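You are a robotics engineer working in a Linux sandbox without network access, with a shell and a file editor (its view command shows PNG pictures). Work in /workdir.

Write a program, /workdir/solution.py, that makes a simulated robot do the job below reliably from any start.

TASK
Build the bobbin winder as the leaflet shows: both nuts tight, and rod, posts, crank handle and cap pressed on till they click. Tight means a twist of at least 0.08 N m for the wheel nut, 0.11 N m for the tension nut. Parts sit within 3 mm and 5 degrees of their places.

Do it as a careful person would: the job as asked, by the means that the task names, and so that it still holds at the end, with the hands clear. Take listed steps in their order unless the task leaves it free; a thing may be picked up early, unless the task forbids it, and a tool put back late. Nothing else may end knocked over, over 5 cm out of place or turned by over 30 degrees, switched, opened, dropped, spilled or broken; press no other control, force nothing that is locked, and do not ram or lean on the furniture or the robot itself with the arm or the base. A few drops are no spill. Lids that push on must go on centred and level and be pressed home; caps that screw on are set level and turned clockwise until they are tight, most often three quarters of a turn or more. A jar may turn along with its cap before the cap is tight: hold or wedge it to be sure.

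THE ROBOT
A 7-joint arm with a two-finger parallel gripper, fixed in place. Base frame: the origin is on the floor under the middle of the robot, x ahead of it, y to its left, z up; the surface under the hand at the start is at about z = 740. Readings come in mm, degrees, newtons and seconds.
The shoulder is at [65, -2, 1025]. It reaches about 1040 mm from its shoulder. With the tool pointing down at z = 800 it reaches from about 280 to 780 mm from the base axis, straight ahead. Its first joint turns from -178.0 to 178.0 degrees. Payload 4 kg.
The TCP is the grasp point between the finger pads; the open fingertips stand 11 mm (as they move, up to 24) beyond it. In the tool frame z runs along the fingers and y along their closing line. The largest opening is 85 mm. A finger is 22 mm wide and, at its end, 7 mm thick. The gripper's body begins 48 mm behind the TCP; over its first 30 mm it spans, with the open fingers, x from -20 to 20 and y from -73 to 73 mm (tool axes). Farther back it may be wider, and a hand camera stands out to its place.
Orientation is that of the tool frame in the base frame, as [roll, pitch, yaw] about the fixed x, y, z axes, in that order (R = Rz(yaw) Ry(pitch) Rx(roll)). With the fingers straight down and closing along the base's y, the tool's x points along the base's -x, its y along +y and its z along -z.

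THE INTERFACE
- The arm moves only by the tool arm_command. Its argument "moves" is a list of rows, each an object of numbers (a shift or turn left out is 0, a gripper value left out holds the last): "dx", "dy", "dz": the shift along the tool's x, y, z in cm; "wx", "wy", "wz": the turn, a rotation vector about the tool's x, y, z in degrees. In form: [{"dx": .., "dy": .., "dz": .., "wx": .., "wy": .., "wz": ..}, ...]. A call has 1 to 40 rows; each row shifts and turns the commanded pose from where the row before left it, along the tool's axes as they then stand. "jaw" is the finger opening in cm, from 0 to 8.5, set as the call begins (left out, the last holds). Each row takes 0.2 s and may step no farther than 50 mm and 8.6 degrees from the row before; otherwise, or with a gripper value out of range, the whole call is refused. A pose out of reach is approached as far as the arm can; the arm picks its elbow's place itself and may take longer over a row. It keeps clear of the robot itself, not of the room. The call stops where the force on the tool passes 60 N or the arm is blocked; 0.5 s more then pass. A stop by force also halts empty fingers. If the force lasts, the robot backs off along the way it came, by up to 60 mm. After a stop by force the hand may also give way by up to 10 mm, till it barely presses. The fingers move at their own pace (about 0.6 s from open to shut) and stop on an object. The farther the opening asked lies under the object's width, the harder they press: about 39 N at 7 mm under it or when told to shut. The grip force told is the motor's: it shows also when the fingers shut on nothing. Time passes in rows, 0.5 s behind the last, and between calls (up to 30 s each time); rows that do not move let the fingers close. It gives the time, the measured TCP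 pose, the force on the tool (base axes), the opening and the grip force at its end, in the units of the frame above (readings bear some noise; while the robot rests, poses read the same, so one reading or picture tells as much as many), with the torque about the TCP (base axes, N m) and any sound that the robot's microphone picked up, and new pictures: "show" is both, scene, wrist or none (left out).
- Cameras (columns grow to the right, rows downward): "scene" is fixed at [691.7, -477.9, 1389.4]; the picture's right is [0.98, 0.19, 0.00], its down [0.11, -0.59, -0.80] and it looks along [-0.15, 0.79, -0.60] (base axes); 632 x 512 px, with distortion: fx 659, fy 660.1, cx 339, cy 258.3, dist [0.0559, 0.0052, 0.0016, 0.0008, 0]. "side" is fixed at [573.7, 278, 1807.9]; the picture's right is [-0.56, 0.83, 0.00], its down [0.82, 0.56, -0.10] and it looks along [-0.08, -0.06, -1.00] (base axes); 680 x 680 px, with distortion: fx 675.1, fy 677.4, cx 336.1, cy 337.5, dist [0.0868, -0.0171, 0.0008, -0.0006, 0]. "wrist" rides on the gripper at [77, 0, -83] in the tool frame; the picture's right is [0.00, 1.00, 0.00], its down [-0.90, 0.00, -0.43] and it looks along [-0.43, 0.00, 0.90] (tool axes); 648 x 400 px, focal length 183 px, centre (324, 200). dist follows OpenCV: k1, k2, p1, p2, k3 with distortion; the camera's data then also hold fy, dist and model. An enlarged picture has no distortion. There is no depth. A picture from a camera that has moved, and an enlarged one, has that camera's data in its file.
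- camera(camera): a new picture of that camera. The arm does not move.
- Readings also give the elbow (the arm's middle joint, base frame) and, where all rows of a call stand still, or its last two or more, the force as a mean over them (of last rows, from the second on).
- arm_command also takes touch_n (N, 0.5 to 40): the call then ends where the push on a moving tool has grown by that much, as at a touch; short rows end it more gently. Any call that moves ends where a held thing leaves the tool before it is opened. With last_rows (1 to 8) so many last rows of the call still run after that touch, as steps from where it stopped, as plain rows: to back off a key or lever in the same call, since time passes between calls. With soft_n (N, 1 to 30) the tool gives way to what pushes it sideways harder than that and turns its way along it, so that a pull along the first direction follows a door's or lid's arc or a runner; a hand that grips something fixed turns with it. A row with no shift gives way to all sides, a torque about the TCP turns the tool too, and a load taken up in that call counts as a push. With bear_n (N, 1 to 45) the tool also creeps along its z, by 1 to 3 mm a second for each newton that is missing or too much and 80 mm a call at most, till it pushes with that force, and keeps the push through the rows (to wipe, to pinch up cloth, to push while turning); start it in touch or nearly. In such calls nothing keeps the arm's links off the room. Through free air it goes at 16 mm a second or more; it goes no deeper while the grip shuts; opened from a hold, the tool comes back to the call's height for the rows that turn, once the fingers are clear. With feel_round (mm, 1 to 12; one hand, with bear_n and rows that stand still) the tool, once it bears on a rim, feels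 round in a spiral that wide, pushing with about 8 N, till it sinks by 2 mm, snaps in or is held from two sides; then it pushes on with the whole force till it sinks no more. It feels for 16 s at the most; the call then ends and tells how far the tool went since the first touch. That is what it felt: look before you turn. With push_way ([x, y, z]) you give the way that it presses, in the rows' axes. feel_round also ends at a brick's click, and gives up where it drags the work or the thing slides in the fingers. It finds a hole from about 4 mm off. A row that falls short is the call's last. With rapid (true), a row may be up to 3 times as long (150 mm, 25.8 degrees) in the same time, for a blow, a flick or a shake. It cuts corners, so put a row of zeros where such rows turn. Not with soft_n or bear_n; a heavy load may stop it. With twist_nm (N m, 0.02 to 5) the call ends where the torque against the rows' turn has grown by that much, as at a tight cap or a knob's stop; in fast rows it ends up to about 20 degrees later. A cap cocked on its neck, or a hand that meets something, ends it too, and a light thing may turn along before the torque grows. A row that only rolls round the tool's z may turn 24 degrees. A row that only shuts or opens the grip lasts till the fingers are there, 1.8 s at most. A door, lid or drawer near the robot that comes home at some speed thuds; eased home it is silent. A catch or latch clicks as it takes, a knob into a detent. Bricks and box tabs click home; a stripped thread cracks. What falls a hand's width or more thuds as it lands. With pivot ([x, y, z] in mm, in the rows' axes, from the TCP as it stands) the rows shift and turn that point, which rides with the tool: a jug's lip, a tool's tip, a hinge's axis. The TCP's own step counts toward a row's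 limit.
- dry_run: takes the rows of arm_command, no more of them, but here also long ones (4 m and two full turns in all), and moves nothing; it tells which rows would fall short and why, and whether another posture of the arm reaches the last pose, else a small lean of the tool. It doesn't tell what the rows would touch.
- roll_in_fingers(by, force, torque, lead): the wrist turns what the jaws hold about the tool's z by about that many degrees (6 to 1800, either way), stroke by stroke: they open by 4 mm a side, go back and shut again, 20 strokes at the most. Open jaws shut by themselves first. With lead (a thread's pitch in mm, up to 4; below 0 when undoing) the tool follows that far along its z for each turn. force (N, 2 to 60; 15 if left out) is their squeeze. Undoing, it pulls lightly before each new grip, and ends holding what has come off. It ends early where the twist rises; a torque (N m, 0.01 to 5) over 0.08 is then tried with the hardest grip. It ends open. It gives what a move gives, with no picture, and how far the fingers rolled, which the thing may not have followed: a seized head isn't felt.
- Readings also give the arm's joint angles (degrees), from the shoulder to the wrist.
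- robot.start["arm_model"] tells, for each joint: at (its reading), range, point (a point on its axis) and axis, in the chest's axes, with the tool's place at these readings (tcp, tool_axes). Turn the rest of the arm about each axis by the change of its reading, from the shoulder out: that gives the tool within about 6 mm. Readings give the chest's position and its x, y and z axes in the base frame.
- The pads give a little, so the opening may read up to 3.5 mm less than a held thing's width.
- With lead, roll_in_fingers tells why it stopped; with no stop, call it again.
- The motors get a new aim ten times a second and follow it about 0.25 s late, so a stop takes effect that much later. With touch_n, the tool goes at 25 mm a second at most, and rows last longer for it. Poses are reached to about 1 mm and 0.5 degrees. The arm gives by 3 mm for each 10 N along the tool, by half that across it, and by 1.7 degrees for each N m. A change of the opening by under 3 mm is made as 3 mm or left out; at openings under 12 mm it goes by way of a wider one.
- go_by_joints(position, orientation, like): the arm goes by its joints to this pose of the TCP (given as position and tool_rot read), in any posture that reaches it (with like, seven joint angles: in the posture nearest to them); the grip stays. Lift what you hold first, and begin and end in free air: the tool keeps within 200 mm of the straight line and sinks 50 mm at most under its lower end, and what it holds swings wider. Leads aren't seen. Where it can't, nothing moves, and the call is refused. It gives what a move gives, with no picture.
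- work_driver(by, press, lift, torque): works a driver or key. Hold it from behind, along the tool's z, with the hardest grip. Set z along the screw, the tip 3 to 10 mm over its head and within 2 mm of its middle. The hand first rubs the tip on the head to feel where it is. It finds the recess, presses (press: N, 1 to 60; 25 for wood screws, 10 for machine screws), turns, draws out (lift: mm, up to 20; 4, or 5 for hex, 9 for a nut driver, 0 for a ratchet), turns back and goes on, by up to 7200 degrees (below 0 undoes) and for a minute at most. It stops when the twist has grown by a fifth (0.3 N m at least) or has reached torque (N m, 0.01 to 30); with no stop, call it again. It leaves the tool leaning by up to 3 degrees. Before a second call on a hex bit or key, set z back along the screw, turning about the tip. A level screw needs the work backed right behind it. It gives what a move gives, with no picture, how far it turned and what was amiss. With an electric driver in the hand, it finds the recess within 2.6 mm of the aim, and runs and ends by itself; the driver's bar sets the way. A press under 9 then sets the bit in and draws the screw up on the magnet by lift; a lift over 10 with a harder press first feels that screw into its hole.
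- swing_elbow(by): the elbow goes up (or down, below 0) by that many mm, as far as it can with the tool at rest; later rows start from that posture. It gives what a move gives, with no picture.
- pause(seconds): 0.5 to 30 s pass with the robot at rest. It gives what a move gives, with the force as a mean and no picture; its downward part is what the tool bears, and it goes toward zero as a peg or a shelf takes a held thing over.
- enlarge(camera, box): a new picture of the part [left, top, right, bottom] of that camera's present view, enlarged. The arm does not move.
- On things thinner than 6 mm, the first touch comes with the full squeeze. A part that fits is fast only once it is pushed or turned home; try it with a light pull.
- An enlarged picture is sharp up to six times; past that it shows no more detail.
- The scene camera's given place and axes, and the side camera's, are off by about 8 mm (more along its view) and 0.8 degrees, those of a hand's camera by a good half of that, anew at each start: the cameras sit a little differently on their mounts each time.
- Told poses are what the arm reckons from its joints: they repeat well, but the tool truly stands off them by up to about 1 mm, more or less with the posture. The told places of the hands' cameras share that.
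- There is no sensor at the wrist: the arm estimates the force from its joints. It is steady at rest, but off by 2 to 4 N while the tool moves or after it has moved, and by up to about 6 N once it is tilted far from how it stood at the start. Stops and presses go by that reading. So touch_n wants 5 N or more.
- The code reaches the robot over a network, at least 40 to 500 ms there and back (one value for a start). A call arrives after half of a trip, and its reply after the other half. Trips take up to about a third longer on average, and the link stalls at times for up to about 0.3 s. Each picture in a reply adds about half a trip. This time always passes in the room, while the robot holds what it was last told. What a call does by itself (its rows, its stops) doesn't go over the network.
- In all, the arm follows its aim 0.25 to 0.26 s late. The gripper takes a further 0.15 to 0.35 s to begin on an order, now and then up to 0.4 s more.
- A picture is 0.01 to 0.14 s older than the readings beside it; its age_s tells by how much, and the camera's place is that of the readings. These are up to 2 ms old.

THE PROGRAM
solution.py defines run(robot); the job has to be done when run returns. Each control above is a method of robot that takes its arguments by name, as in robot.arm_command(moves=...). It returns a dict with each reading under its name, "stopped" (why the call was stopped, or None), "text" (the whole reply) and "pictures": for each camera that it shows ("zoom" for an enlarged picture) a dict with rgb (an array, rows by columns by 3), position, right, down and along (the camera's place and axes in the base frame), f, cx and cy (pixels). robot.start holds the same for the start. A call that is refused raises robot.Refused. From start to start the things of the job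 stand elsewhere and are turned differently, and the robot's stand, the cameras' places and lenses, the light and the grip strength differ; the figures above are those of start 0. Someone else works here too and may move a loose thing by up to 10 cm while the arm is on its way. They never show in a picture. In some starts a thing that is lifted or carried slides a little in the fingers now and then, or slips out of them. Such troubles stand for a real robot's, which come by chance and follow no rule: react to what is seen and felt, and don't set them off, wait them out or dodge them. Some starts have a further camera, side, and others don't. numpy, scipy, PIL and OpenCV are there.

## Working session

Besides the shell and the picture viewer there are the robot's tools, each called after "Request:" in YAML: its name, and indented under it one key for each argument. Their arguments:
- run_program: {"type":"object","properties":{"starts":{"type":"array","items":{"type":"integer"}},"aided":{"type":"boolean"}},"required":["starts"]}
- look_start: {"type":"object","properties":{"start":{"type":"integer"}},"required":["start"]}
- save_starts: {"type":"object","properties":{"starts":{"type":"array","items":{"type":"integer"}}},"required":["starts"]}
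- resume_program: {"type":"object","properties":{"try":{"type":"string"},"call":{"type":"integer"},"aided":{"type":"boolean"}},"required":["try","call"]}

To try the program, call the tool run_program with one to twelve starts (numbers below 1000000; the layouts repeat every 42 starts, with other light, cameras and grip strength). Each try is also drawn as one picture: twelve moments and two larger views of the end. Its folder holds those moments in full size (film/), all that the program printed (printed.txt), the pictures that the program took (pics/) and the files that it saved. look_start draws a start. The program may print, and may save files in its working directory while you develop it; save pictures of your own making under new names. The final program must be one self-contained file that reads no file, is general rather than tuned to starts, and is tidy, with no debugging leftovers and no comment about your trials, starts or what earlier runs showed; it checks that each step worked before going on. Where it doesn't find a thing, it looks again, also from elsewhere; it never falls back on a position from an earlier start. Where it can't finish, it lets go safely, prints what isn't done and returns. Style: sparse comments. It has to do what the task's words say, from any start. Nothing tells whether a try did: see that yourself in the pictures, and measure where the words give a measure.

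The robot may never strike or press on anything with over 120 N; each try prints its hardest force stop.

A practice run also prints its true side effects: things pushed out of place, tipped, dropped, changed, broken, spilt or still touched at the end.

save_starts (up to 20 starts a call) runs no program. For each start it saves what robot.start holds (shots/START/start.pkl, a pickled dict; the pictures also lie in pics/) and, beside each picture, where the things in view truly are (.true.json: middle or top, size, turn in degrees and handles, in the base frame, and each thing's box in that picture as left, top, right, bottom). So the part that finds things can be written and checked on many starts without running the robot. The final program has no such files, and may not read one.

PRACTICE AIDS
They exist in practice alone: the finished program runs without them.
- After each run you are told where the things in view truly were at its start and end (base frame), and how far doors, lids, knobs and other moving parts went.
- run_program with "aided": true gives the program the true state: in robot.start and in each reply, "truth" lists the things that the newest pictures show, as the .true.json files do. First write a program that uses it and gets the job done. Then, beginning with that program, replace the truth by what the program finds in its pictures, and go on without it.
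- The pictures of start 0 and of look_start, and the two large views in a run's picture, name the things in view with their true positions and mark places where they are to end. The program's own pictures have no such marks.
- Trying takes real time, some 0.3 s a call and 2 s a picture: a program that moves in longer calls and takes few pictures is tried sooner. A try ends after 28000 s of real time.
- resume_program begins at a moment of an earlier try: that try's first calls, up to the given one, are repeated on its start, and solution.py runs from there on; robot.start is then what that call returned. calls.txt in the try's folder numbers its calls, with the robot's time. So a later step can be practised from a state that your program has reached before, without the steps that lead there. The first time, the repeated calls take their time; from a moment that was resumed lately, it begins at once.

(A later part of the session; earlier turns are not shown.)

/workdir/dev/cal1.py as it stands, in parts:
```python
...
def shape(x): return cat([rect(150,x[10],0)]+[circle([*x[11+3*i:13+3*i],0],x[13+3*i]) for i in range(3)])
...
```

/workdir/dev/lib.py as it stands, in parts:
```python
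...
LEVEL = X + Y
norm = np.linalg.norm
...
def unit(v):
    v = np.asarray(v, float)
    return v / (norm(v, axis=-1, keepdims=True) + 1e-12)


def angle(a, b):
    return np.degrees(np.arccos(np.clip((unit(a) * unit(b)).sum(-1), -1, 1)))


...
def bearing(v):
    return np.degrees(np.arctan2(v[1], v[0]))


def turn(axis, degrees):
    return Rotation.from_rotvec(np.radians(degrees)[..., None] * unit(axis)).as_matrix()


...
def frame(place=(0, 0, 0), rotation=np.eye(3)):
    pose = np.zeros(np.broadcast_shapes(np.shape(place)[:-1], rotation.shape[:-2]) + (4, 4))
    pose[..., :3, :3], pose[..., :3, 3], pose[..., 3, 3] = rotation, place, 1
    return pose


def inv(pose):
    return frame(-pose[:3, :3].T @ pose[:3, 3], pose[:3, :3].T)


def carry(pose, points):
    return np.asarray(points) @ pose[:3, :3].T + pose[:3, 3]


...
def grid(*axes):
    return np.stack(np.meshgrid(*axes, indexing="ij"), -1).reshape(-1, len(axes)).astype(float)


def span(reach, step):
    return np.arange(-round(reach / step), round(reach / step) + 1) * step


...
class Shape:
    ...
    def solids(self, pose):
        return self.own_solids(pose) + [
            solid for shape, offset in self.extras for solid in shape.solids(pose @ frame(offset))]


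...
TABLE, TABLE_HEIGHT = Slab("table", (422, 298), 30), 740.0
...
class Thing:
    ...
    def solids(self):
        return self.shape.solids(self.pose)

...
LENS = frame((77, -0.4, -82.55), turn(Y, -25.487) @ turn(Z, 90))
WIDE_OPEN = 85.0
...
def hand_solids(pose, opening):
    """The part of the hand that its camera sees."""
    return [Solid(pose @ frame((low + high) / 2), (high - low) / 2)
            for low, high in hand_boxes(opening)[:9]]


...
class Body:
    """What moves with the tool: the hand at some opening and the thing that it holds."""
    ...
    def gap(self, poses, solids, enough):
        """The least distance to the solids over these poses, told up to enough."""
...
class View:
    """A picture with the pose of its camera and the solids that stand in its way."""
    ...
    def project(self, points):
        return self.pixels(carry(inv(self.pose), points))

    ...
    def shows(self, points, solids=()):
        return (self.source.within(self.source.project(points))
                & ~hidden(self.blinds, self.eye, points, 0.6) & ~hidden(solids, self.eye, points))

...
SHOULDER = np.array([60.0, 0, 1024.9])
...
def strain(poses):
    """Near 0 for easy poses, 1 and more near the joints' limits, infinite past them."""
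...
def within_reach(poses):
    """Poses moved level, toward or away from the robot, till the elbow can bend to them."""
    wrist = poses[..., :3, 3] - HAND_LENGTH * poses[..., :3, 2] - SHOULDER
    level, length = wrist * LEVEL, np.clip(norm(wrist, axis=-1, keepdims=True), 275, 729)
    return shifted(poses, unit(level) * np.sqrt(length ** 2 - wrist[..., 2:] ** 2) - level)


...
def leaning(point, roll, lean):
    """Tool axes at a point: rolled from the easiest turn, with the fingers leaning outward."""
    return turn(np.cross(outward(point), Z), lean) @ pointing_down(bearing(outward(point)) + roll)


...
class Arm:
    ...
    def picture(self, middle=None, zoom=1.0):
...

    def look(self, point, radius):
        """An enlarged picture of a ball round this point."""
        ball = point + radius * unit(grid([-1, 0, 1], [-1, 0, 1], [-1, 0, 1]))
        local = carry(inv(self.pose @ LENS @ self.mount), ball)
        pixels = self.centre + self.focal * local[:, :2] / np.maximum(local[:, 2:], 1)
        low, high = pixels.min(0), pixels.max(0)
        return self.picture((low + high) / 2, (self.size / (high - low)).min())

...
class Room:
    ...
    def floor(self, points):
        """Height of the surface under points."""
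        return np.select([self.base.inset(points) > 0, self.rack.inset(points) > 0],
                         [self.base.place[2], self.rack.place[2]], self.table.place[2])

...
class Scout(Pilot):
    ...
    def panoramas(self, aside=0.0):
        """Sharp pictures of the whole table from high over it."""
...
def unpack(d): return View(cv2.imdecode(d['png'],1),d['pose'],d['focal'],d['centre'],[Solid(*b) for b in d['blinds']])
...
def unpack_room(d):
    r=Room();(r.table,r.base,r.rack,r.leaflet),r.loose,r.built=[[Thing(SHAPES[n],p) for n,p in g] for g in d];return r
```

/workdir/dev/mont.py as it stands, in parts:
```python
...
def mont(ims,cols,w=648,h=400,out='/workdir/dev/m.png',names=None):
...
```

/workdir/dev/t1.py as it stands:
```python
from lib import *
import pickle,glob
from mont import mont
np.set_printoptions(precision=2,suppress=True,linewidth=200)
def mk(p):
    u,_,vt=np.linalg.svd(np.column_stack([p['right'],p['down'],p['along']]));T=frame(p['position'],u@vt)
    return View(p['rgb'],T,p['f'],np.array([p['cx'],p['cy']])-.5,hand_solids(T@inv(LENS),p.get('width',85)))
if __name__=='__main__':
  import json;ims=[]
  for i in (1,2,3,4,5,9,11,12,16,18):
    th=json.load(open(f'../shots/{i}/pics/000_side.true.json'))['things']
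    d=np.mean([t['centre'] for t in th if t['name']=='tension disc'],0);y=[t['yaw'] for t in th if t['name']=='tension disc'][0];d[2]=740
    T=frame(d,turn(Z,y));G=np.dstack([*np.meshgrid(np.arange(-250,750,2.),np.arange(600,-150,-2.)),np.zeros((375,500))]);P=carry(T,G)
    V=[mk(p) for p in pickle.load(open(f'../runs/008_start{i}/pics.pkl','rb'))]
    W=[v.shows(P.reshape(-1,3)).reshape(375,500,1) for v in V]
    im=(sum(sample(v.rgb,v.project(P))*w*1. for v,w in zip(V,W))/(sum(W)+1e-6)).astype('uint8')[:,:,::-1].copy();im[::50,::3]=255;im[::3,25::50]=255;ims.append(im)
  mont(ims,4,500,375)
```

```bash
cd /workdir && cat src/60_room.py src/70_pilot.py src/75_survey.py dev/wrap.py dev/x1.py dev/build.py
```

```text
# ---------------------------------------------------------------- the table and what is on it

class Room:
    def __init__(self):
        self.table = self.base = self.rack = self.leaflet = None
        self.loose, self.built = [], []

    def solids(self, *but):
        things = [self.table, self.base, self.rack, self.leaflet, *self.built, *self.loose]
        solids = [solid for thing in things if thing and thing not in but for solid in thing.solids()]
        if self.table and self.table not in but:
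            wall = self.table.pose @ frame((0, TABLE.half[1] + 210, 400))
            solids.append(Solid(wall, (900, 200, 600)))
        return solids

    def floor(self, points):
        """Height of the surface under points."""
        return np.select([self.base.inset(points) > 0, self.rack.inset(points) > 0],
                         [self.base.place[2], self.rack.place[2]], self.table.place[2])

    def move_base(self, pose):
        change = pose @ inv(self.base.pose)
        for thing in (self.base, *self.built):
            thing.pose = change @ thing.pose


def plan_view(view, points, solids=()):
    """Colours at a square array of points, and where the view shows them."""
    few = points[::3, ::3]
    seen = view.shows(few.reshape(-1, 3), solids).reshape(few.shape[:2])
    seen = ndimage.binary_erosion(seen, np.ones((3, 3)), border_value=1).repeat(3, 0).repeat(3, 1)
    return sample(view.rgb, view.project(points)), seen[:len(points), :points.shape[1]]


def find_slab(shape, views, centre, reach, hue=None, cell=3.0):
    """The level pose near the centre, and at its height, whose outline the views bear out best."""
    steps = span(reach, cell)
    size, mid = len(steps), len(steps) // 2
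    points = centre + np.dstack([*np.meshgrid(steps, steps), np.zeros((size, size))])
    layers, count = 0, 0.3
    for view in views:
        rgb, seen = plan_view(view, points)
        tint = np.log(rgb + 12.0) @ (hue or (0, 0, 0))
        tint = np.clip(tint - np.median(tint[seen & (rgb.sum(2) > np.percentile(rgb.sum(2), 70))]), 0, 0.3)
        layers = layers + np.dstack([View(rgb, None, 1, (0, 0)).grain, tint]) * seen[..., None]
        count = count + seen[..., None]
    layers = cv2.GaussianBlur((layers / count).astype(np.float32), (0, 0), 1.0)
    a, b = np.round(shape.half / cell).astype(int)
    found = []
    for yaw in np.arange(0, 180, np.degrees(1.5 / max(a, b))):
        turned = cv2.warpAffine(layers, cv2.getRotationMatrix2D((mid, mid), yaw, 1), (size, size))
        grain = turned[..., :2] @ turn(Z, 2 * yaw)[:2, 0].astype(np.float32)
        ends, sides = cv2.blur(grain, (1, 2 * b + 1))[b:-b], -cv2.blur(grain, (2 * a + 1, 1))[:, a:-a]
        score = (ends[:, :-2 * a] + ends[:, 2 * a:] + sides[:-2 * b] + sides[2 * b:]
                 + 3 * cv2.blur(turned[..., 2], (2 * a + 1, 2 * b + 1))[b:-b, a:-a])
        row, column = np.unravel_index(score.argmax(), score.shape)
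        found.append((score.max(), yaw, steps[column + a], steps[row + b]))
    _, yaw, x, y = max(found)
    return Thing(shape, frame(centre, turn(Z, yaw)) @ frame((x, y, 0)))


def find_leaflet(table, views):
    """The leaflet leans back from the robot, with its foot on the table."""
    shifts = grid(span(260, 4), span(260, 4), [0]) @ table.pose[:3, :3].T
    found = []
    for yaw in span(10, 2):
        pose = (table.pose @ frame(rotation=turn(Z, yaw) @ turn(X, LEAFLET_SLOPE))
                @ frame((0, LEAFLET.half[1], 0)))
        support, _, shift = best_shift(LEAFLET, pose, views, shifts, step=5, exact=True)
        found.append((support, Thing(LEAFLET, shifted(pose, shift))))
    return max(found, key=lambda pair: pair[0])[1]


def rough_layout(views, centre):
    room = Room()
    room.table = table = find_slab(TABLE, views, centre, 760)
    if table.pose[:3, 1] @ table.place < 0:
        table.pose = table.pose @ HALF_TURN
    room.base = find_slab(BASE, views, table.place + BASE.thickness * Z, 520, hue=(-1, 1, 0))
    room.rack = find_slab(RACK, views, table.place + RACK.thickness * Z, 520, hue=(1, 0, -1))
    room.leaflet = find_leaflet(table, views)
    return room
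# ---------------------------------------------------------------- moving about

class Pilot:
    """Takes the hand, and what it holds, round everything in the room."""

    def __init__(self, robot):
        self.arm, self.room = Arm(robot), Room()
        self.held = None  # a Thing whose pose is in the tool frame

    def raised(self, pose, body, height):
        rise = self.room.table.place[2] + height - body.lowest(pose)
        return within_reach(shifted(pose, Z * max(0, rise)))

    def travel(self, target, opening=None):
        arm, solids = self.arm, self.room.solids()
        if not self.held and self.twisted():
            self.untwist()
        now = Body(arm.opening, self.held)
        then = now if opening is None else Body(opening)
        heights = [75, 100, 125, 170, 230, 300][0 if self.held else 2:]
        if norm((target - arm.aim)[:2, 3]) < 130:
            heights = [0, 30, 60] + heights
        for height, bow in sorted(itertools.product(heights, (0, 70, 150)), key=lambda o: o[0] + o[1] / 3):
            a, b = self.raised(arm.aim, now, height), self.raised(target, then, height)
            way = sweep(a, b, bow, 12, 3)
            if all(body.gap(way, solids, 9) >= 9 for body in {now, then}):
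                break
        jaw = {} if opening is None else {"jaw": opening / 10}
        if norm(a - arm.aim) > 1:
            arm.glide(between(arm.aim, a))
        arm.glide(sweep(arm.aim, b, bow), **jaw)
        if norm(b - target) > 0.2:
            arm.glide(between(arm.aim, target))

    def twisted(self):
        joints = self.arm.joints
        off = joints - posture(self.arm.aim)
        return abs(joints[2]) > 45 or abs(joints[4]) > 140 or not abs(off[4] + off[6]) < 90

    def untwist(self):
        """Goes up and back to an easy posture."""
        arm = self.arm
        body = Body(arm.opening, self.held)
        for height in (125, 330):
            arm.line(self.raised(arm.aim, body, height))
        place = SHOULDER * LEVEL + 380 * outward(arm.aim[:3, 3]) + Z * arm.aim[2, 3]
        if not arm.go_by_joints(frame(place, leaning(place, 0, 0))):
            raise Setback("the arm could not get back to an easy posture")

    def viewpoint(self, point, size, earlier=(), side=None, but=()):
        """A free pose that shows the point from close by, and from elsewhere than earlier views."""
        roll, lean, distance, ahead = grid(span(150, 15), [-25, -12, 0, 12, 22, 32, 42],
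                                           [38, 70, 105, 150, 210], [0, 45]).T
        turns = leaning(point, roll, lean)
        poses = frame(point + turns[..., 0] * ahead[:, None] - turns[..., 2] * (size + distance)[:, None],
                      turns)
        eyes = (poses @ LENS)[:, :3, 3]
        rolled = np.abs((posture(poses) - np.nan_to_num(posture(self.arm.aim)))[:, [4, 6]].sum(1))
        cost = strain(poses) + np.abs(lean) / 30 + distance / 110 + ahead / 200 + rolled / 400
        for view in earlier:
            cost += np.maximum(0, 36 - angle(eyes - point, view.eye - point)) / 15
        if side is not None:
            cost += angle(eyes - point, side) / 20
        solids, screens, body = self.room.solids(), self.room.solids(*but), Body(WIDE_OPEN)
        marks = point + 0.5 * size * np.array([Z, X, -X, Y, -Y])
        for k in np.argsort(cost)[:np.isfinite(cost).sum()]:
            if body.gap(poses[k], solids, 14) >= 14 and not hidden(screens, eyes[k], marks).any():
                return poses[k]
        raise Setback("no free place to look from")
# ---------------------------------------------------------------- looking about

class Scout(Pilot):
    """Finds things with the hand's camera."""

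    def find_layout(self):
        arm = self.arm
        eye = camera_pose(arm.robot.start["pictures"]["scene"])
        centre = eye[:3, 3] + eye[:3, 2] * (TABLE_HEIGHT - eye[2, 3]) / eye[2, 2]
        high = TABLE_HEIGHT + 410
        arm.shift(Z * (high - arm.aim[2, 3]), jaw=WIDE_OPEN / 10)
        views = []
        for aside in (0, -25, 25):
            place = SHOULDER * LEVEL + 340 * turn(Z, aside) @ outward(centre) + Z * high
            arm.go_by_joints(frame(place, leaning(place, 0, 25)))
            views.append(arm.picture())
            for roll in (-110, 110):
                arm.follow(sweep(arm.aim, frame(place, leaning(place, roll, 5))))
                views.append(arm.picture())
            self.room = rough_layout(views, centre)
            if self.fit_mount(views, [5, 4, 3, 2, 2], 0.01) > 0.2:
                return
        raise Setback("the base is not to be seen")

    def fit_mount(self, views, reaches, leeway):
        """Fits the base and the camera's seat on the hand together."""
        base = self.room.base
        x = fit_edges(BASE, views, slid(base.pose), [5, 5, leeway, 2, 3, 3, 5, 0.5, 0.5, 0.5], reaches,
                      mounting=lambda x: twist(x[4:]))
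        self.arm.mount = self.arm.mount @ twist(x[4:])
        base.pose = max((slid(base.pose)(x), slid(base.pose)(x) @ HALF_TURN),
                        key=lambda pose: agreement(BASE, pose, views))
        return agreement(BASE, base.pose, views)

    def calibrate(self):
        arm, room, wide, close = self.arm, self.room, [], []
        for roll, height, lean in ((125, 130, 0), (60, 210, 0), (0, 120, 20), (0, 120, -12),
                                   (-60, 120, 0), (-125, 190, 0)):
            place = room.base.place + Z * height
            poses = within_reach(shifted(frame(place, leaning(place, roll, lean)),
                                         np.arange(0, 200, 20)[:, None] * (Z / 2 - outward(place))))
            self.travel(max(poses, key=lambda pose: Body(WIDE_OPEN).gap(pose, room.solids(), 35)), WIDE_OPEN)
            wide.append(arm.picture())
            close += [arm.look(carry(room.base.pose, X * x), 80) for x in (-80, 80)]
        mount = arm.mount
        self.fit_mount(wide, [8, 6, 4, 3, 2], 1)
        for view in close:
            view.pose = view.pose @ inv(mount) @ arm.mount
        self.fit_mount(close, [4, 3], 1)
        if self.fit_mount(close, [3, 2, 2], 1) < 0.25:
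            raise Setback("the base does not look as the leaflet shows it")
        for slab, under in ((room.table, BASE.thickness), (room.rack, BASE.thickness - RACK.thickness)):
            slab.pose = shifted(slab.pose, Z * (room.base.place[2] - under - slab.place[2]))

    def panoramas(self, aside=0.0):
        """Sharp pictures of the whole table from high over it."""
        table, views = self.room.table, []
        marks = carry(table.pose, grid(span(TABLE.half[0], 20), span(TABLE.half[1], 20), [10]))
        for x, y, roll in ((-330, 0, -80), (-260, -200, -100), (-20, -220, -20), (40, -20, 20),
                           (230, -200, 100), (300, -20, 80)):
            eye = carry(table.pose, (x + aside, y + aside, 0))
            turned = leaning(eye, roll, np.interp(norm((eye - SHOULDER)[:2]), [300, 750], [0, 25]))
            self.travel(within_reach(frame(eye - LEVEL * (turned @ LENS[:3, 3]) + Z * 310, turned)), WIDE_OPEN)
            views.append(self.arm.panorama(marks[norm(marks - eye, axis=1) < 480]))
        return views
import pickle,time,sys,os
np.set_printoptions(precision=2,suppress=True,linewidth=200)
def pack(v): return dict(png=cv2.imencode('.png',v.rgb)[1],pose=v.pose,focal=v.focal,centre=v.centre,blinds=[(b.pose,b.half) for b in v.blinds])
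def unpack(d): return View(cv2.imdecode(d['png'],1),d['pose'],d['focal'],d['centre'],[Solid(*b) for b in d['blinds']])
SHAPES={s.name:s for s in KIT+[BASE,RACK,TABLE,LEAFLET]}
def pack_room(r): return [[(t.shape.name,t.pose) for t in g] for g in ([r.table,r.base,r.rack,r.leaflet],r.loose,r.built)]
def unpack_room(d):
    r=Room();(r.table,r.base,r.rack,r.leaflet),r.loose,r.built=[[Thing(SHAPES[n],p) for n,p in g] for g in d];return r
_fm=Scout.fit_mount;CAL=[]
def fm(s,v,*a):
    r=_fm(s,v,*a);CAL.append(v);s.q=r;return r
Scout.fit_mount=fm
def run(robot):
    s=Scout(robot);s.find_layout();q=s.q;s.calibrate();a=s.arm
    F=[a.look(carry(a.pose,(0,y,0)),20) for y in (-45,45)]
    V=s.panoramas()
    print('%.2f %.2f'%(q,s.q),a.mount[:3,3],s.room.base.place,'%.1f'%bearing(s.room.base.pose[:3,0]),'cpu %.0f'%time.process_time())
    pickle.dump(dict(room=pack_room(s.room),mount=a.mount,pan=[pack(v) for v in V],cal=[pack(v) for v in CAL[-1]],wide=[pack(v) for v in CAL[-3]],over=[pack(v) for v in CAL[0]],fing=[pack(v) for v in F]),open('survey.pkl','wb'))
import glob,sys
def source(): return '\n\n'.join(open(f).read().rstrip()+'\n' for f in sorted(glob.glob('/workdir/src/*.py')))
if __name__=='__main__':
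    s=source();open('/workdir/dev/lib.py','w').write(s+open('/workdir/dev/wrap.py').read())
    for f in sys.argv[1:]: s+='\n\n'+open(f).read()
    open('/workdir/solution.py','w').write(s)
```

```bash
cd /workdir; cat dev/x0.py dev/mont.py; sed -n 1,46p dev/prof.py; cat runs/021_start0/printed.txt; ls -la runs/021_start0; df -h /workdir | tail -1
```

```text
import pickle
np.set_printoptions(precision=2,suppress=True,linewidth=200)
class Lab:
    def __init__(s,robot):
        if 'arm_model' not in robot.start or robot.start.get('t',1)>0: robot.start=robot.arm_command(moves=[{}],show='wrist')
        s.a=a=Arm(robot);a.mount,s.base=pickle.load(open('/workdir/dev/cal0.pkl','rb'));s.n=0;s.r=robot
    def dbg(s,views,shape,pose,r=None,tag=''):
        for v in views:
            c=carry(pose,Z*getattr(shape,'height',0)/2);R=r or shape.reach*1.5;p=v.patch(c,R,200/R);im=p.rgb[:,:,::-1].copy()
            for u in Trace(shape,pose,p,step=R/15).pixels: cv2.circle(im,tuple(int(round(x*16)) for x in u),12,(0,255,0),-1,cv2.LINE_AA,4)
            cv2.imwrite(f'd{s.n:03d}{tag}.png',im);s.n+=1
    def transit(s,T,z=900):
        a=s.a;A=within_reach(shifted(a.aim,Z*max(0,z-a.aim[2,3])));B=within_reach(shifted(T,Z*max(0,z-T[2,3])))
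        if abs(a.joints[2])>35: a.line(A);a.go_by_joints(A);print('reset elbow')
        ok=a.follow([*between(a.aim,A),*sweep(A,B),*between(B,T)])
        if not ok: print('STOP',a.stopped)
    def inspect(s,shape,pose,yaw,over=45,dy=70,tilt=0):
        a=s.a;top=carry(pose,Z*shape.height/2)+Z*max(shape.radius*(abs(pose[2,2])<.5),abs(pose[2,2])*shape.height/2);c=carry(pose,Z*shape.height/2);V=[]
        L=turn(np.cross(c,Z),tilt)
        for k,y in enumerate((yaw+dy,yaw)):
            T=frame(top+L@Z*over,L@pointing_down(y))
            s.transit(T) if k==0 else a.line(T)
            V.append(a.look(c,shape.reach+10))
        P=[v.patch(c,shape.reach+10,4) for v in V]
        sup,l,d=best_shift(shape,pose,P,grid(span(5,.4),span(5,.4),[0]));pose=shifted(pose,d)
        x=fit_edges(shape,P,slid(pose),[2,2,1,3],[4,3,2,2]);pose=slid(pose)(x)
        print(shape.name,'at',pose[:3,3],'agree %.2f'%agreement(shape,pose,P));s.dbg(V[1:],shape,pose,tag='see');return pose
    def pick(s,shape,pose,yaw,low,width,extra=12,squeeze=8,tilt=0):
        a=s.a;L=turn(np.cross(pose[:3,3],Z),tilt);T=frame(carry(pose,Z*low)+L@Z*tip_reach(width),L@pointing_down(yaw))
        return s.grasp(shape,pose,T,width,extra,squeeze)
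    def grasp(s,shape,pose,T,width,extra=12,squeeze=8):
        a=s.a
        a.line(T@frame(-Z*25),jaw=(width+extra)/10);ok=a.line(T,5,touch_n=10);a.jaw(0)
        s.held=inv(a.pose)@pose;print(' grasp',ok,a.opening,a.squeeze,a.force,(inv(T)@a.pose)[:3,3])
        a.shift(Z*50,15);print(' lifted',a.opening,a.squeeze,a.force,a.stopped);s.shape=shape;s.inhand()
    def inhand(s):
        a=s.a;shape=s.shape;c=carry(s.held,Z*shape.height/2)
        v=a.look(carry(a.pose,c),shape.reach+6);T=a.pose;H=s.held.copy();H[1,3]-=c[1];c[1]=0
        P=[v.patch(carry(T,c),shape.reach+6,6)]
        pl=lambda x:T@frame(x[:3])@about(c,turn(Y,x[3]))@H
        x=fit_edges(shape,P,pl,[1,.5,.05,1],[6,4,3,2]);s.held=inv(T)@pl(x)
        print(' in hand',x,s.held[:3,3],'agree %.2f'%agreement(shape,pl(x),P));s.dbg([v],shape,pl(x),tag='held')
    def place(s,goal,rise,yaw,touch=10,below=1.):
        a=s.a;R=pointing_down(yaw);R=swing((R@s.held[:3,2]),Z)@R;T=frame(goal-R@s.held[:3,3],R)
        s.transit(shifted(T,Z*(rise+6)),930);f0=a.force
        v=a.look(goal+Z*rise,28);cv2.imwrite(f'd{s.n:03d}hover.png',v.patch(goal+Z*rise,28,7).rgb[:,:,::-1]);s.n+=1
        ok=a.line(shifted(T,-Z*below),4,touch_n=touch)
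        print(' place',ok,'off',a.pose[:3,3]-T[:3,3],'f',a.force-f0,a.opening,[x[:30] for x in s.sound()]);s.T=T;return ok
    def sound(s): return [l for l in s.a.text.split('\n') if l.split(':')[0] not in('t','position','tool_rot','ft_force','moment','grip_width','gripper_force','joint angles','elbow','chest position','chest axes') and 'allow' not in l]
    def release(s,extra=10):
        a=s.a;a.jaw(a.opening+extra);a.shift(-a.aim[:3,2]*45,15);s.snap(s.T@s.held)
    def snap(s,pose):
        c=carry(pose,Z*s.shape.height/2);s.dbg([s.a.look(c,s.shape.reach+12)],s.shape,pose,tag='done')
    def truth(s,name):
        r=s.r.camera(camera='wrist');return [(t['centre'],t['yaw'],t['tilt'],t['size']) for t in (r['truth']['things'] if isinstance(r['truth'],dict) else r['truth']) if name in t['name']]
    def sync(s): s.a.go_by_joints(s.a.aim)
    def press(s,n=10,d=1.5):
        a=s.a;f0=a.force;p0=a.pose[:3,3]
        for k in range(n):
            a.shift(-Z*d+(p0-a.pose[:3,3]+.15*(a.force-f0))*[1,1,0]);print('   press',a.pose[:3,3]-s.T[:3,3],a.force-f0,a.opening,s.sound())
            if s.sound(): break
        a.shift(Z*(a.pose[2,3]-a.aim[2,3]));print('   eased',a.pose[:3,3]-s.T[:3,3],a.force-f0);s.inhand()
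    def side(s,shape,p,theta,at,width,flip=1):
        ax=p[:3,2];z=-Z*np.cos(np.radians(theta))-ax*np.sin(np.radians(theta));y=flip*unit(np.cross(Z,ax));R=np.column_stack([np.cross(y,z),y,z])
        c=carry(p,Z*at);d=(c[2]-741.6-11*abs(R[2,0]))/abs(z[2])
        print('depth',d,'q',posture(frame(c-z*(tip_reach(width)-d),R)))
        return frame(c-z*(tip_reach(width)-d),R)
    def put(s,goal):
        a=s.a;T=goal@inv(s.held);s.transit(shifted(T,Z*15));ok=a.line(shifted(T,-Z*1),3,touch_n=6);s.T=T;print(' put',ok,a.pose[:3,3]-T[:3,3]);s.release()
def lying(b,t,r): 
    ax=unit(np.array([*t,0.])-[*b,0.]);return frame((*b,740.3+r),np.column_stack([-Z,np.cross(ax,-Z),ax]))
import sys,cv2,numpy as np
def mont(ims,cols,w=648,h=400,out='/workdir/dev/m.png',names=None):
    T=[]
    for k,im in enumerate(ims):
        s=min(w/im.shape[1],h/im.shape[0]);t=np.zeros((h,w,3),np.uint8)
        i=cv2.resize(im,None,fx=s,fy=s,interpolation=cv2.INTER_AREA if s<1 else cv2.INTER_CUBIC)[:h,:w];t[:i.shape[0],:i.shape[1]]=i
        if names: cv2.putText(t,names[k],(3,14),0,.45,(0,0,0),3);cv2.putText(t,names[k],(3,14),0,.45,(0,255,255),1)
        T.append(t)
    while len(T)%cols:T.append(np.zeros((h,w,3),np.uint8))
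    cv2.imwrite(out,np.vstack([np.hstack(T[i:i+cols]) for i in range(0,len(T),cols)]))
if __name__=='__main__':
    c,w,h=map(int,sys.argv[1:4]);fs=sys.argv[4:]
    mont([cv2.imread(f) for f in fs],c,w,h,names=[f.split('/')[-1][:-4] for f in fs])
from t1 import *
def refine(make,p0,obs,prior=1.5,its=(5,4,3,2,2,2),scale=6):
    """obs: list of [pose, views]; fits shape parameters, a shift+yaw per pose and a shift per view"""
    p=np.array(p0,float);sh=make(p)
    obs=[[T,[v.patch(carry(T,Z*sh.height/2),sh.reach+5,scale) for v in V]] for T,V in obs]
    nv=sum(len(V) for T,V in obs);n=len(p)+6*len(obs)+2*nv
    pri=np.r_[np.full(len(p),prior),np.tile([1,1,1,.3,.3,1],len(obs)),np.full(2*nv,.15)]
    for reach in its:
        sh=make(p);J=[];E=[];W=[];k=0;shs=[make(p+d) for d in .002*np.eye(len(p))]
        for i,(T,V) in enumerate(obs):
            for v in V:
                t=Trace(sh,T,v,step=.7);j=np.zeros((len(t.points),n));k+=1
                if len(t.points)<5: continue
                r=norm(t.points[:,:2],axis=1);rz=np.c_[r,t.points[:,2]]
                pr=lambda s:np.vstack([s.profile]);A=pr(sh);B=np.roll(A,-1,0)
                u=np.clip(((rz[:,None]-A)*(B-A)).sum(2)/(((B-A)**2).sum(1)+1e-9),0,1);seg=norm(A+u[...,None]*(B-A)-rz[:,None],axis=2).argmin(1);u=u[np.arange(len(seg)),seg][:,None]
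                for m,s2 in enumerate(shs):
                    D=(pr(s2)-A)/.002;d=D[seg]*(1-u)+np.roll(D,-1,0)[seg]*u
                    q=t.points+.01*np.c_[t.points[:,:2]/r[:,None]*d[:,:1],d[:,1]];j[:,m]=((v.project(carry(T,q))-t.pixels)*t.across).sum(1)/.01
                for m,d in enumerate(.01*np.eye(6)):
                    T2=frame(T[:3,3]+d[:3],twist(d)[:3,:3]@T[:3,:3]);j[:,len(p)+6*i+m]=((v.project(carry(T2,t.points))-t.pixels)*t.across).sum(1)/.01
                j[:,len(p)+6*len(obs)+2*k-2:][:,:2]=-t.across*scale
                e,w=t.offsets(reach);J.append(j);E.append(e);W.append(w)
        J,E,W=np.vstack(J),np.concatenate(E),np.concatenate(W);x=np.zeros(n)
        for s in (.7,.5,.4,.4): w=W/(1+((E-J@x)/(s*reach))**2)**2;x=np.linalg.solve(J.T*w@J+np.diag(1/pri**2),J.T*w@E)
        p+=x[:len(p)];k=0
        for i,o in enumerate(obs):
            d=x[len(p)+6*i:][:6];o[0]=frame(o[0][:3,3]+d[:3],twist(d)[:3,:3]@o[0][:3,:3])
            for v in o[1]: v.pose=v.pose@frame((*x[len(p)+6*len(obs)+2*k:][:2],0));k+=1
    return p,obs
def draw(sh,T,v,step=1.5,k=1):
    im=cv2.resize(v.rgb[:,:,::-1],None,fx=k,fy=k,interpolation=cv2.INTER_CUBIC);im=np.clip(im*(200/np.percentile(im,97)),0,255).astype('uint8')
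    for u in Trace(sh,T,v,step=step).pixels: cv2.circle(im,tuple(int(round(((x+.5)*k-.5)*16)) for x in u),10,(0,255,0),-1,cv2.LINE_AA,4)
    return im
if __name__=='__main__':
    M,TB=pickle.load(open('cal0.pkl','rb'));P=pickle.load(open('../runs/006_start0/pics.pkl','rb'));AV=[mk(p) for p in P]
    for v in AV: v.pose=v.pose@M
    print([(i,P[i]['tag']) for i in range(65,140,5)])
    exec(open('x0.py').read().split('def lying')[1].join(['def lying','']))
    g=lambda p:Turned('g',[(0,p[0]),(p[1]-.5,p[0]),(p[1],p[0]+.5),(p[1],12),(p[2],12),(p[2],p[3]),(p[4],(p[3]+p[5])/2),(p[2],p[5]),(p[2],p[6]),(p[7],p[8]),(0,p[8])])
    p,o=refine(g,[1.5,3,7,35,4.3,41,48,5,50],[[lying((578,347.4),(590,395),7),AV[120:125]]],its=(8,6,5,4,3,3,2,2));print(p,o[0][0][:3,3])
    ims=[draw(g(p),o[0][0],v,2.5) for v in o[0][1]]
    h=lambda p:Turned('g',[(p[0],p[1]),(p[0]+p[1],0),(p[2]-p[3],0),(p[2],p[3]),(p[2],p[4]),(p[5],p[6]),(0,p[6]),(0,16),(p[0],16)])
    p,o=refine(h,[3.7,.8,8,.8,30,6,32],[[lying((831,18.1),(855,38.5),8),AV[110:115]]],its=(8,6,5,4,3,3,2,2));print(p,o[0][0][:3,3])
    ims+=[draw(h(p),o[0][0],v,2.5) for v in o[0][1]]
    mont(ims,5,380,380)
0.36 0.58 [ 1.02  2.21 11.46] [505.12 265.55 761.88] -44.5 cpu 7
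total 38224
drwxr-xr-x  4 agent agent     4096 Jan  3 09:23 .
drwxr-xr-x 32 agent agent     4096 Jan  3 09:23 ..
-rw-r--r--  1 agent agent     1761 Jan  1  1970 calls.txt
drwxr-xr-x  2 agent agent     4096 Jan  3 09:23 film
-rw-r--r--  1 agent agent  1341881 Jan  1  1970 film.png
drwxr-xr-x  2 agent agent     4096 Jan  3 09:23 pics
-rw-r--r--  1 agent agent       65 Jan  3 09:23 printed.txt
-rw-r--r--  1 agent agent    47826 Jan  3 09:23 solution.py
-rw-r--r--  1 agent agent 37720341 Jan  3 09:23 survey.pkl
/dev/vda        252G  2.0G   80G   3% /
```

```bash
cd /workdir && cat > dev/t3.py <<'E'
from lib import *
from mont import mont
d=pickle.load(open(sys.argv[1]+'/survey.pkl','rb'))
V=[unpack(v) for v in d['pan']]
mont([v.rgb[...,::-1] for v in V],2,900,556)
E
cd dev && python3 t3.py ../runs/021_start0
```

```text
(no output)
```

View /workdir/dev/m.png

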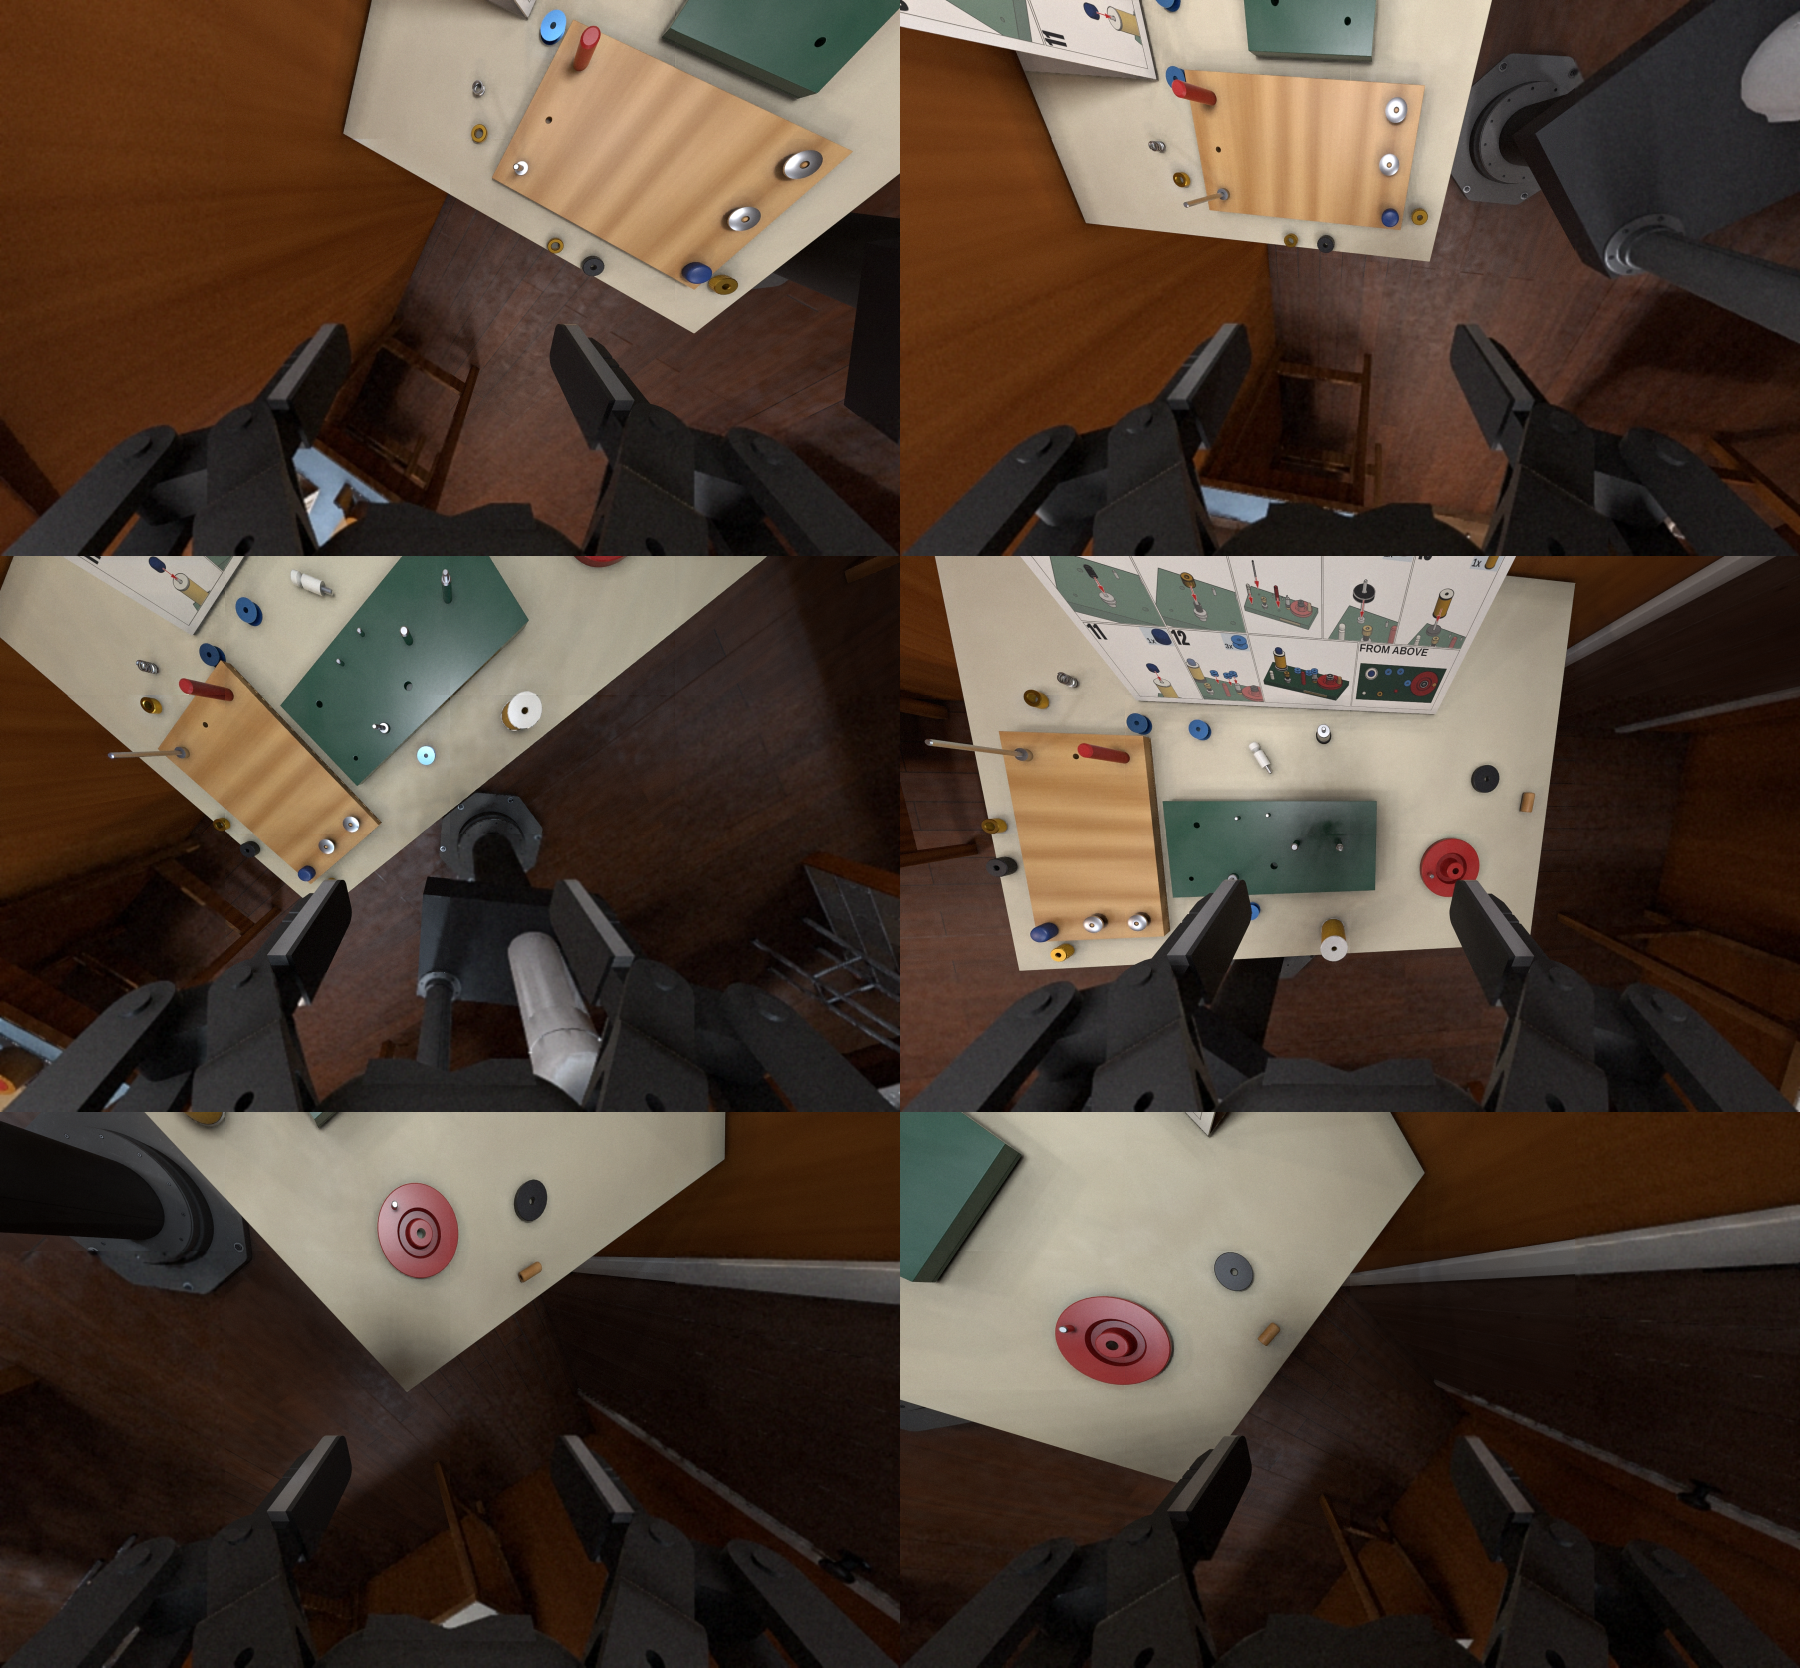

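```bash
cd /workdir/dev && cat > t4.py <<'E'
from lib import *
from mont import mont
def poses(room,spec):
    table=room.table;P=[]
    for x,y,roll,pitch in spec:
        eye=carry(table.pose,(x,y,0))
        turned=leaning(eye,roll,np.interp(norm((eye-SHOULDER)[:2]),[300,750],[0,25]))@turn(Y,pitch)
        P.append(within_reach(frame(eye-LEVEL*(turned@LENS[:3,3])+Z*310,turned)))
    return P
old=[(-330,0,-80,0),(-260,-200,-100,0),(-20,-220,-20,0),(40,-20,20,0),(230,-200,100,0),(300,-20,80,0)]
new=[(-330,40,-40,5),(-280,-200,-60,15),(-20,-220,-20,15),(40,-20,20,0),(260,-200,60,15),(330,20,40,5)]
ims=[]
for s in (0,18):
    d=pickle.load(open(f'../runs/021_start{s}/survey.pkl','rb'));room=unpack_room(d['room'])
    g=grid(span(420,10),span(300,10),[17]);pts=carry(room.table.pose,g)
    for spec in (old,new):
        P=poses(room,spec);n=0
        print([round(float(strain(p)),2) for p in P],[round(Body(85).gap(p,room.solids(),200)) for p in P])
        for p in P:
            v=View(np.zeros((400,648,3)),p@LENS,183,(324,200),hand_solids(p,85))
            n=n+(v.shows(pts,room.solids(room.base))&(angle(v.eye-pts,Z)<50))
        im=cv2.applyColorMap((n.reshape(85,61).T[::-1]*42).astype('uint8'),cv2.COLORMAP_JET);ims.append(cv2.resize(im,None,fx=5,fy=5,interpolation=0));print(np.bincount(n))
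mont(ims,2,425,305)
E
python3 t4.py
```

```text
[0.0, 0.0, 0.0, 0.0, 0.0, 0.22] [200, 200, 200, 200, 200, 200]
[ 846  509 1208 1470 1152]
[0.0, 0.0, 0.0, 0.0, 0.0, 0.07] [200, 200, 200, 200, 200, 200]
[ 620  356  561 1189 1653  577  229]
[0.0, 0.0, 0.0, 0.0, 0.0, 0.0] [200, 200, 200, 200, 200, 200]
[1042  548  860 1529 1206]
[0.0, 0.0, 0.0, 0.0, 0.0, 0.0] [200, 200, 200, 200, 200, 200]
[ 660  602  286 1297 1303  620  417]
```

View /workdir/dev/m.png

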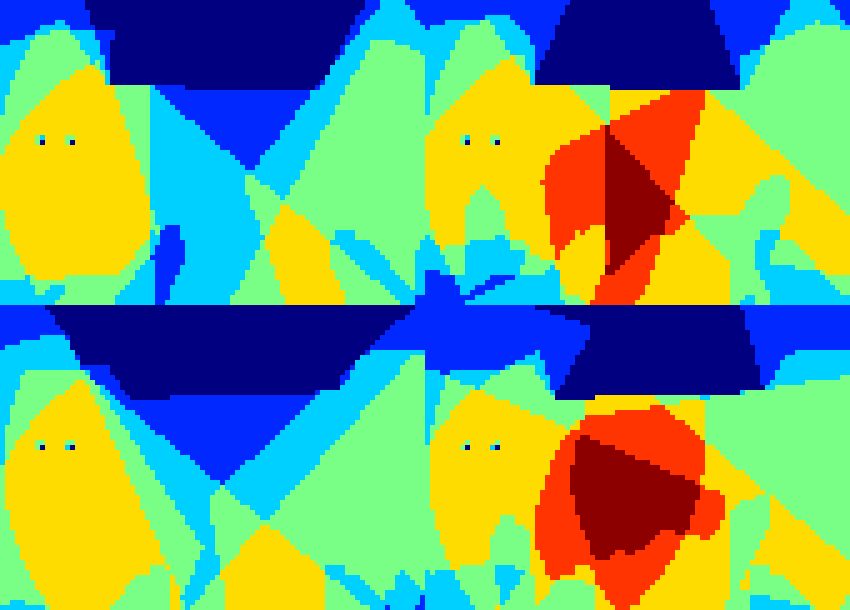

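```bash
cd /workdir && python3 - <<'E'
s=open('src/75_survey.py').read()
i=s.index('    def panoramas')
s=s[:i]+'''    def panoramas(self, marks, count, height):
        """Sharp pictures from high up that together show each mark from several sides."""
        arm, room, offers = self.arm, self.room, []
        solids, body = room.solids(), Body(WIDE_OPEN)
        screens = [slab.solids()[0] for slab in (room.base, room.rack, room.leaflet)]
        for x, y, roll in grid(span(400, 100), np.arange(-350, 200, 100), span(120, 60)):
            eye = carry(room.table.pose, (x, y, height))
            turned = leaning(eye, roll, np.interp(norm((eye - SHOULDER)[:2]), [300, 750], [5, 25]))
            pose = within_reach(frame(eye - turned @ LENS[:3, 3], turned))
            if strain(pose) < 0.5 and body.gap(pose, solids, 40) >= 40:
                view = arm.blank(pose)
                offers.append((pose, view.shows(marks, screens) * (angle(view.eye - marks, Z) < 50)
                               * unit(view.eye - marks)[:, 2]))
        chosen, wanted = [], np.ones(len(marks))
        while offers and len(chosen) < count:
            pose, shown = max(offers, key=lambda offer: offer[1] @ wanted)
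            chosen.append((pose, shown))
            wanted *= 1 - 0.7 * shown
            offers = [o for o in offers if norm(((o[0] - pose) @ LENS)[:3, 3]) > 130]
        views = []
        for pose, shown in sorted(chosen, key=lambda offer: bearing(offer[0][:3, 3])):
            if shown.any():
                self.travel(pose, WIDE_OPEN)
                views.append(arm.panorama(marks[shown > 0]))
        return views
'''
open('src/75_survey.py','w').write(s)
s=open('src/50_arm.py').read()
s=s.replace('''    def look(self, point, radius):
        """An enlarged picture of a ball round this point."""
        ball = point + radius * unit(grid([-1, 0, 1], [-1, 0, 1], [-1, 0, 1]))
        local = carry(inv(self.pose @ LENS @ self.mount), ball)
        pixels = self.centre + self.focal * local[:, :2] / np.maximum(local[:, 2:], 1)
''','''    def blank(self, pose):
        """The view from a pose of the tool, without its picture."""
        return View(np.empty((*self.size[::-1], 0)), pose @ LENS @ self.mount, self.focal, self.centre,
                    hand_solids(pose, WIDE_OPEN))

    def look(self, point, radius):
        """An enlarged picture of a ball round this point."""
        pixels = self.blank(self.pose).project(point + radius * unit(grid(*[(-1, 0, 1)] * 3)))
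''')
open('src/50_arm.py','w').write(s)
s=open('src/60_room.py').read()
s=s.replace('''    def move_base(self''','''    def ground(self, step):
        """An array of points on the surfaces, over the whole table."""
        x, y = (span(half, step) for half in TABLE.half)
        points = carry(self.table.pose, grid(x, y, [0]))
        points[:, 2] = self.floor(points)
        return points.reshape(len(x), len(y), 3)

    def move_base(self''')
open('src/60_room.py','w').write(s)
s=open('dev/x1.py').read()
s=s.replace('s.panoramas()','s.panoramas(s.room.ground(30).reshape(-1,3)+8*Z,7,380)')
open('dev/x1.py','w').write(s)
E
python3 dev/build.py dev/wrap.py dev/x1.py && cd dev && cat > t4.py <<'E'
from lib import *
from mont import mont
class A(Arm):
    def __init__(s): s.size=np.array([648,400]);s.focal=183;s.centre=s.size/2;s.mount=np.eye(4)
    def panorama(s,m): return s.blank(s.pose)
class S(Scout):
    def __init__(s): s.arm=A()
    def travel(s,p,o): s.arm.pose=p
ims=[]
for k in (0,18):
    d=pickle.load(open(f'../runs/021_start{k}/survey.pkl','rb'));s=S();room=s.room=unpack_room(d['room'])
    t=time.time();V=s.panoramas(room.ground(30).reshape(-1,3)+8*Z,7,380);print(time.time()-t,[carry(inv(room.table.pose),v.eye).round() for v in V])
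    G=room.ground(10);pts=G.reshape(-1,3)+8*Z
    n=sum((v.shows(pts,room.solids())&(angle(v.eye-pts,Z)<50))*1 for v in V)
    im=cv2.applyColorMap((n.reshape(G.shape[:2]).T[::-1]*36).astype('uint8'),cv2.COLORMAP_JET);ims.append(cv2.resize(im,None,fx=5,fy=5,interpolation=0));print(np.bincount(n))
    ims+=[unpack(v).rgb[...,::-1] for v in d['fing']]
mont(ims,3,425,305)
E
python3 t4.py
```

```text
0.3687400817871094 [array([300., -50., 380.]), array([200.,  50., 380.]), array([  -0., -250.,  380.]), array([ -0., -50., 380.]), array([-100., -150.,  380.]), array([-300.,  -50.,  380.]), array([-400.,  150.,  380.])]
[ 562  213  627 1310 1547  875   51]
0.4375185966491699 [array([300., -50., 380.]), array([200.,  50., 380.]), array([400., 150., 380.]), array([ -0., -50., 380.]), array([-200., -250.,  380.]), array([-300.,  -50.,  380.]), array([-400.,   50.,  380.])]
[ 485  247  531 1370 2025  350  177]
```

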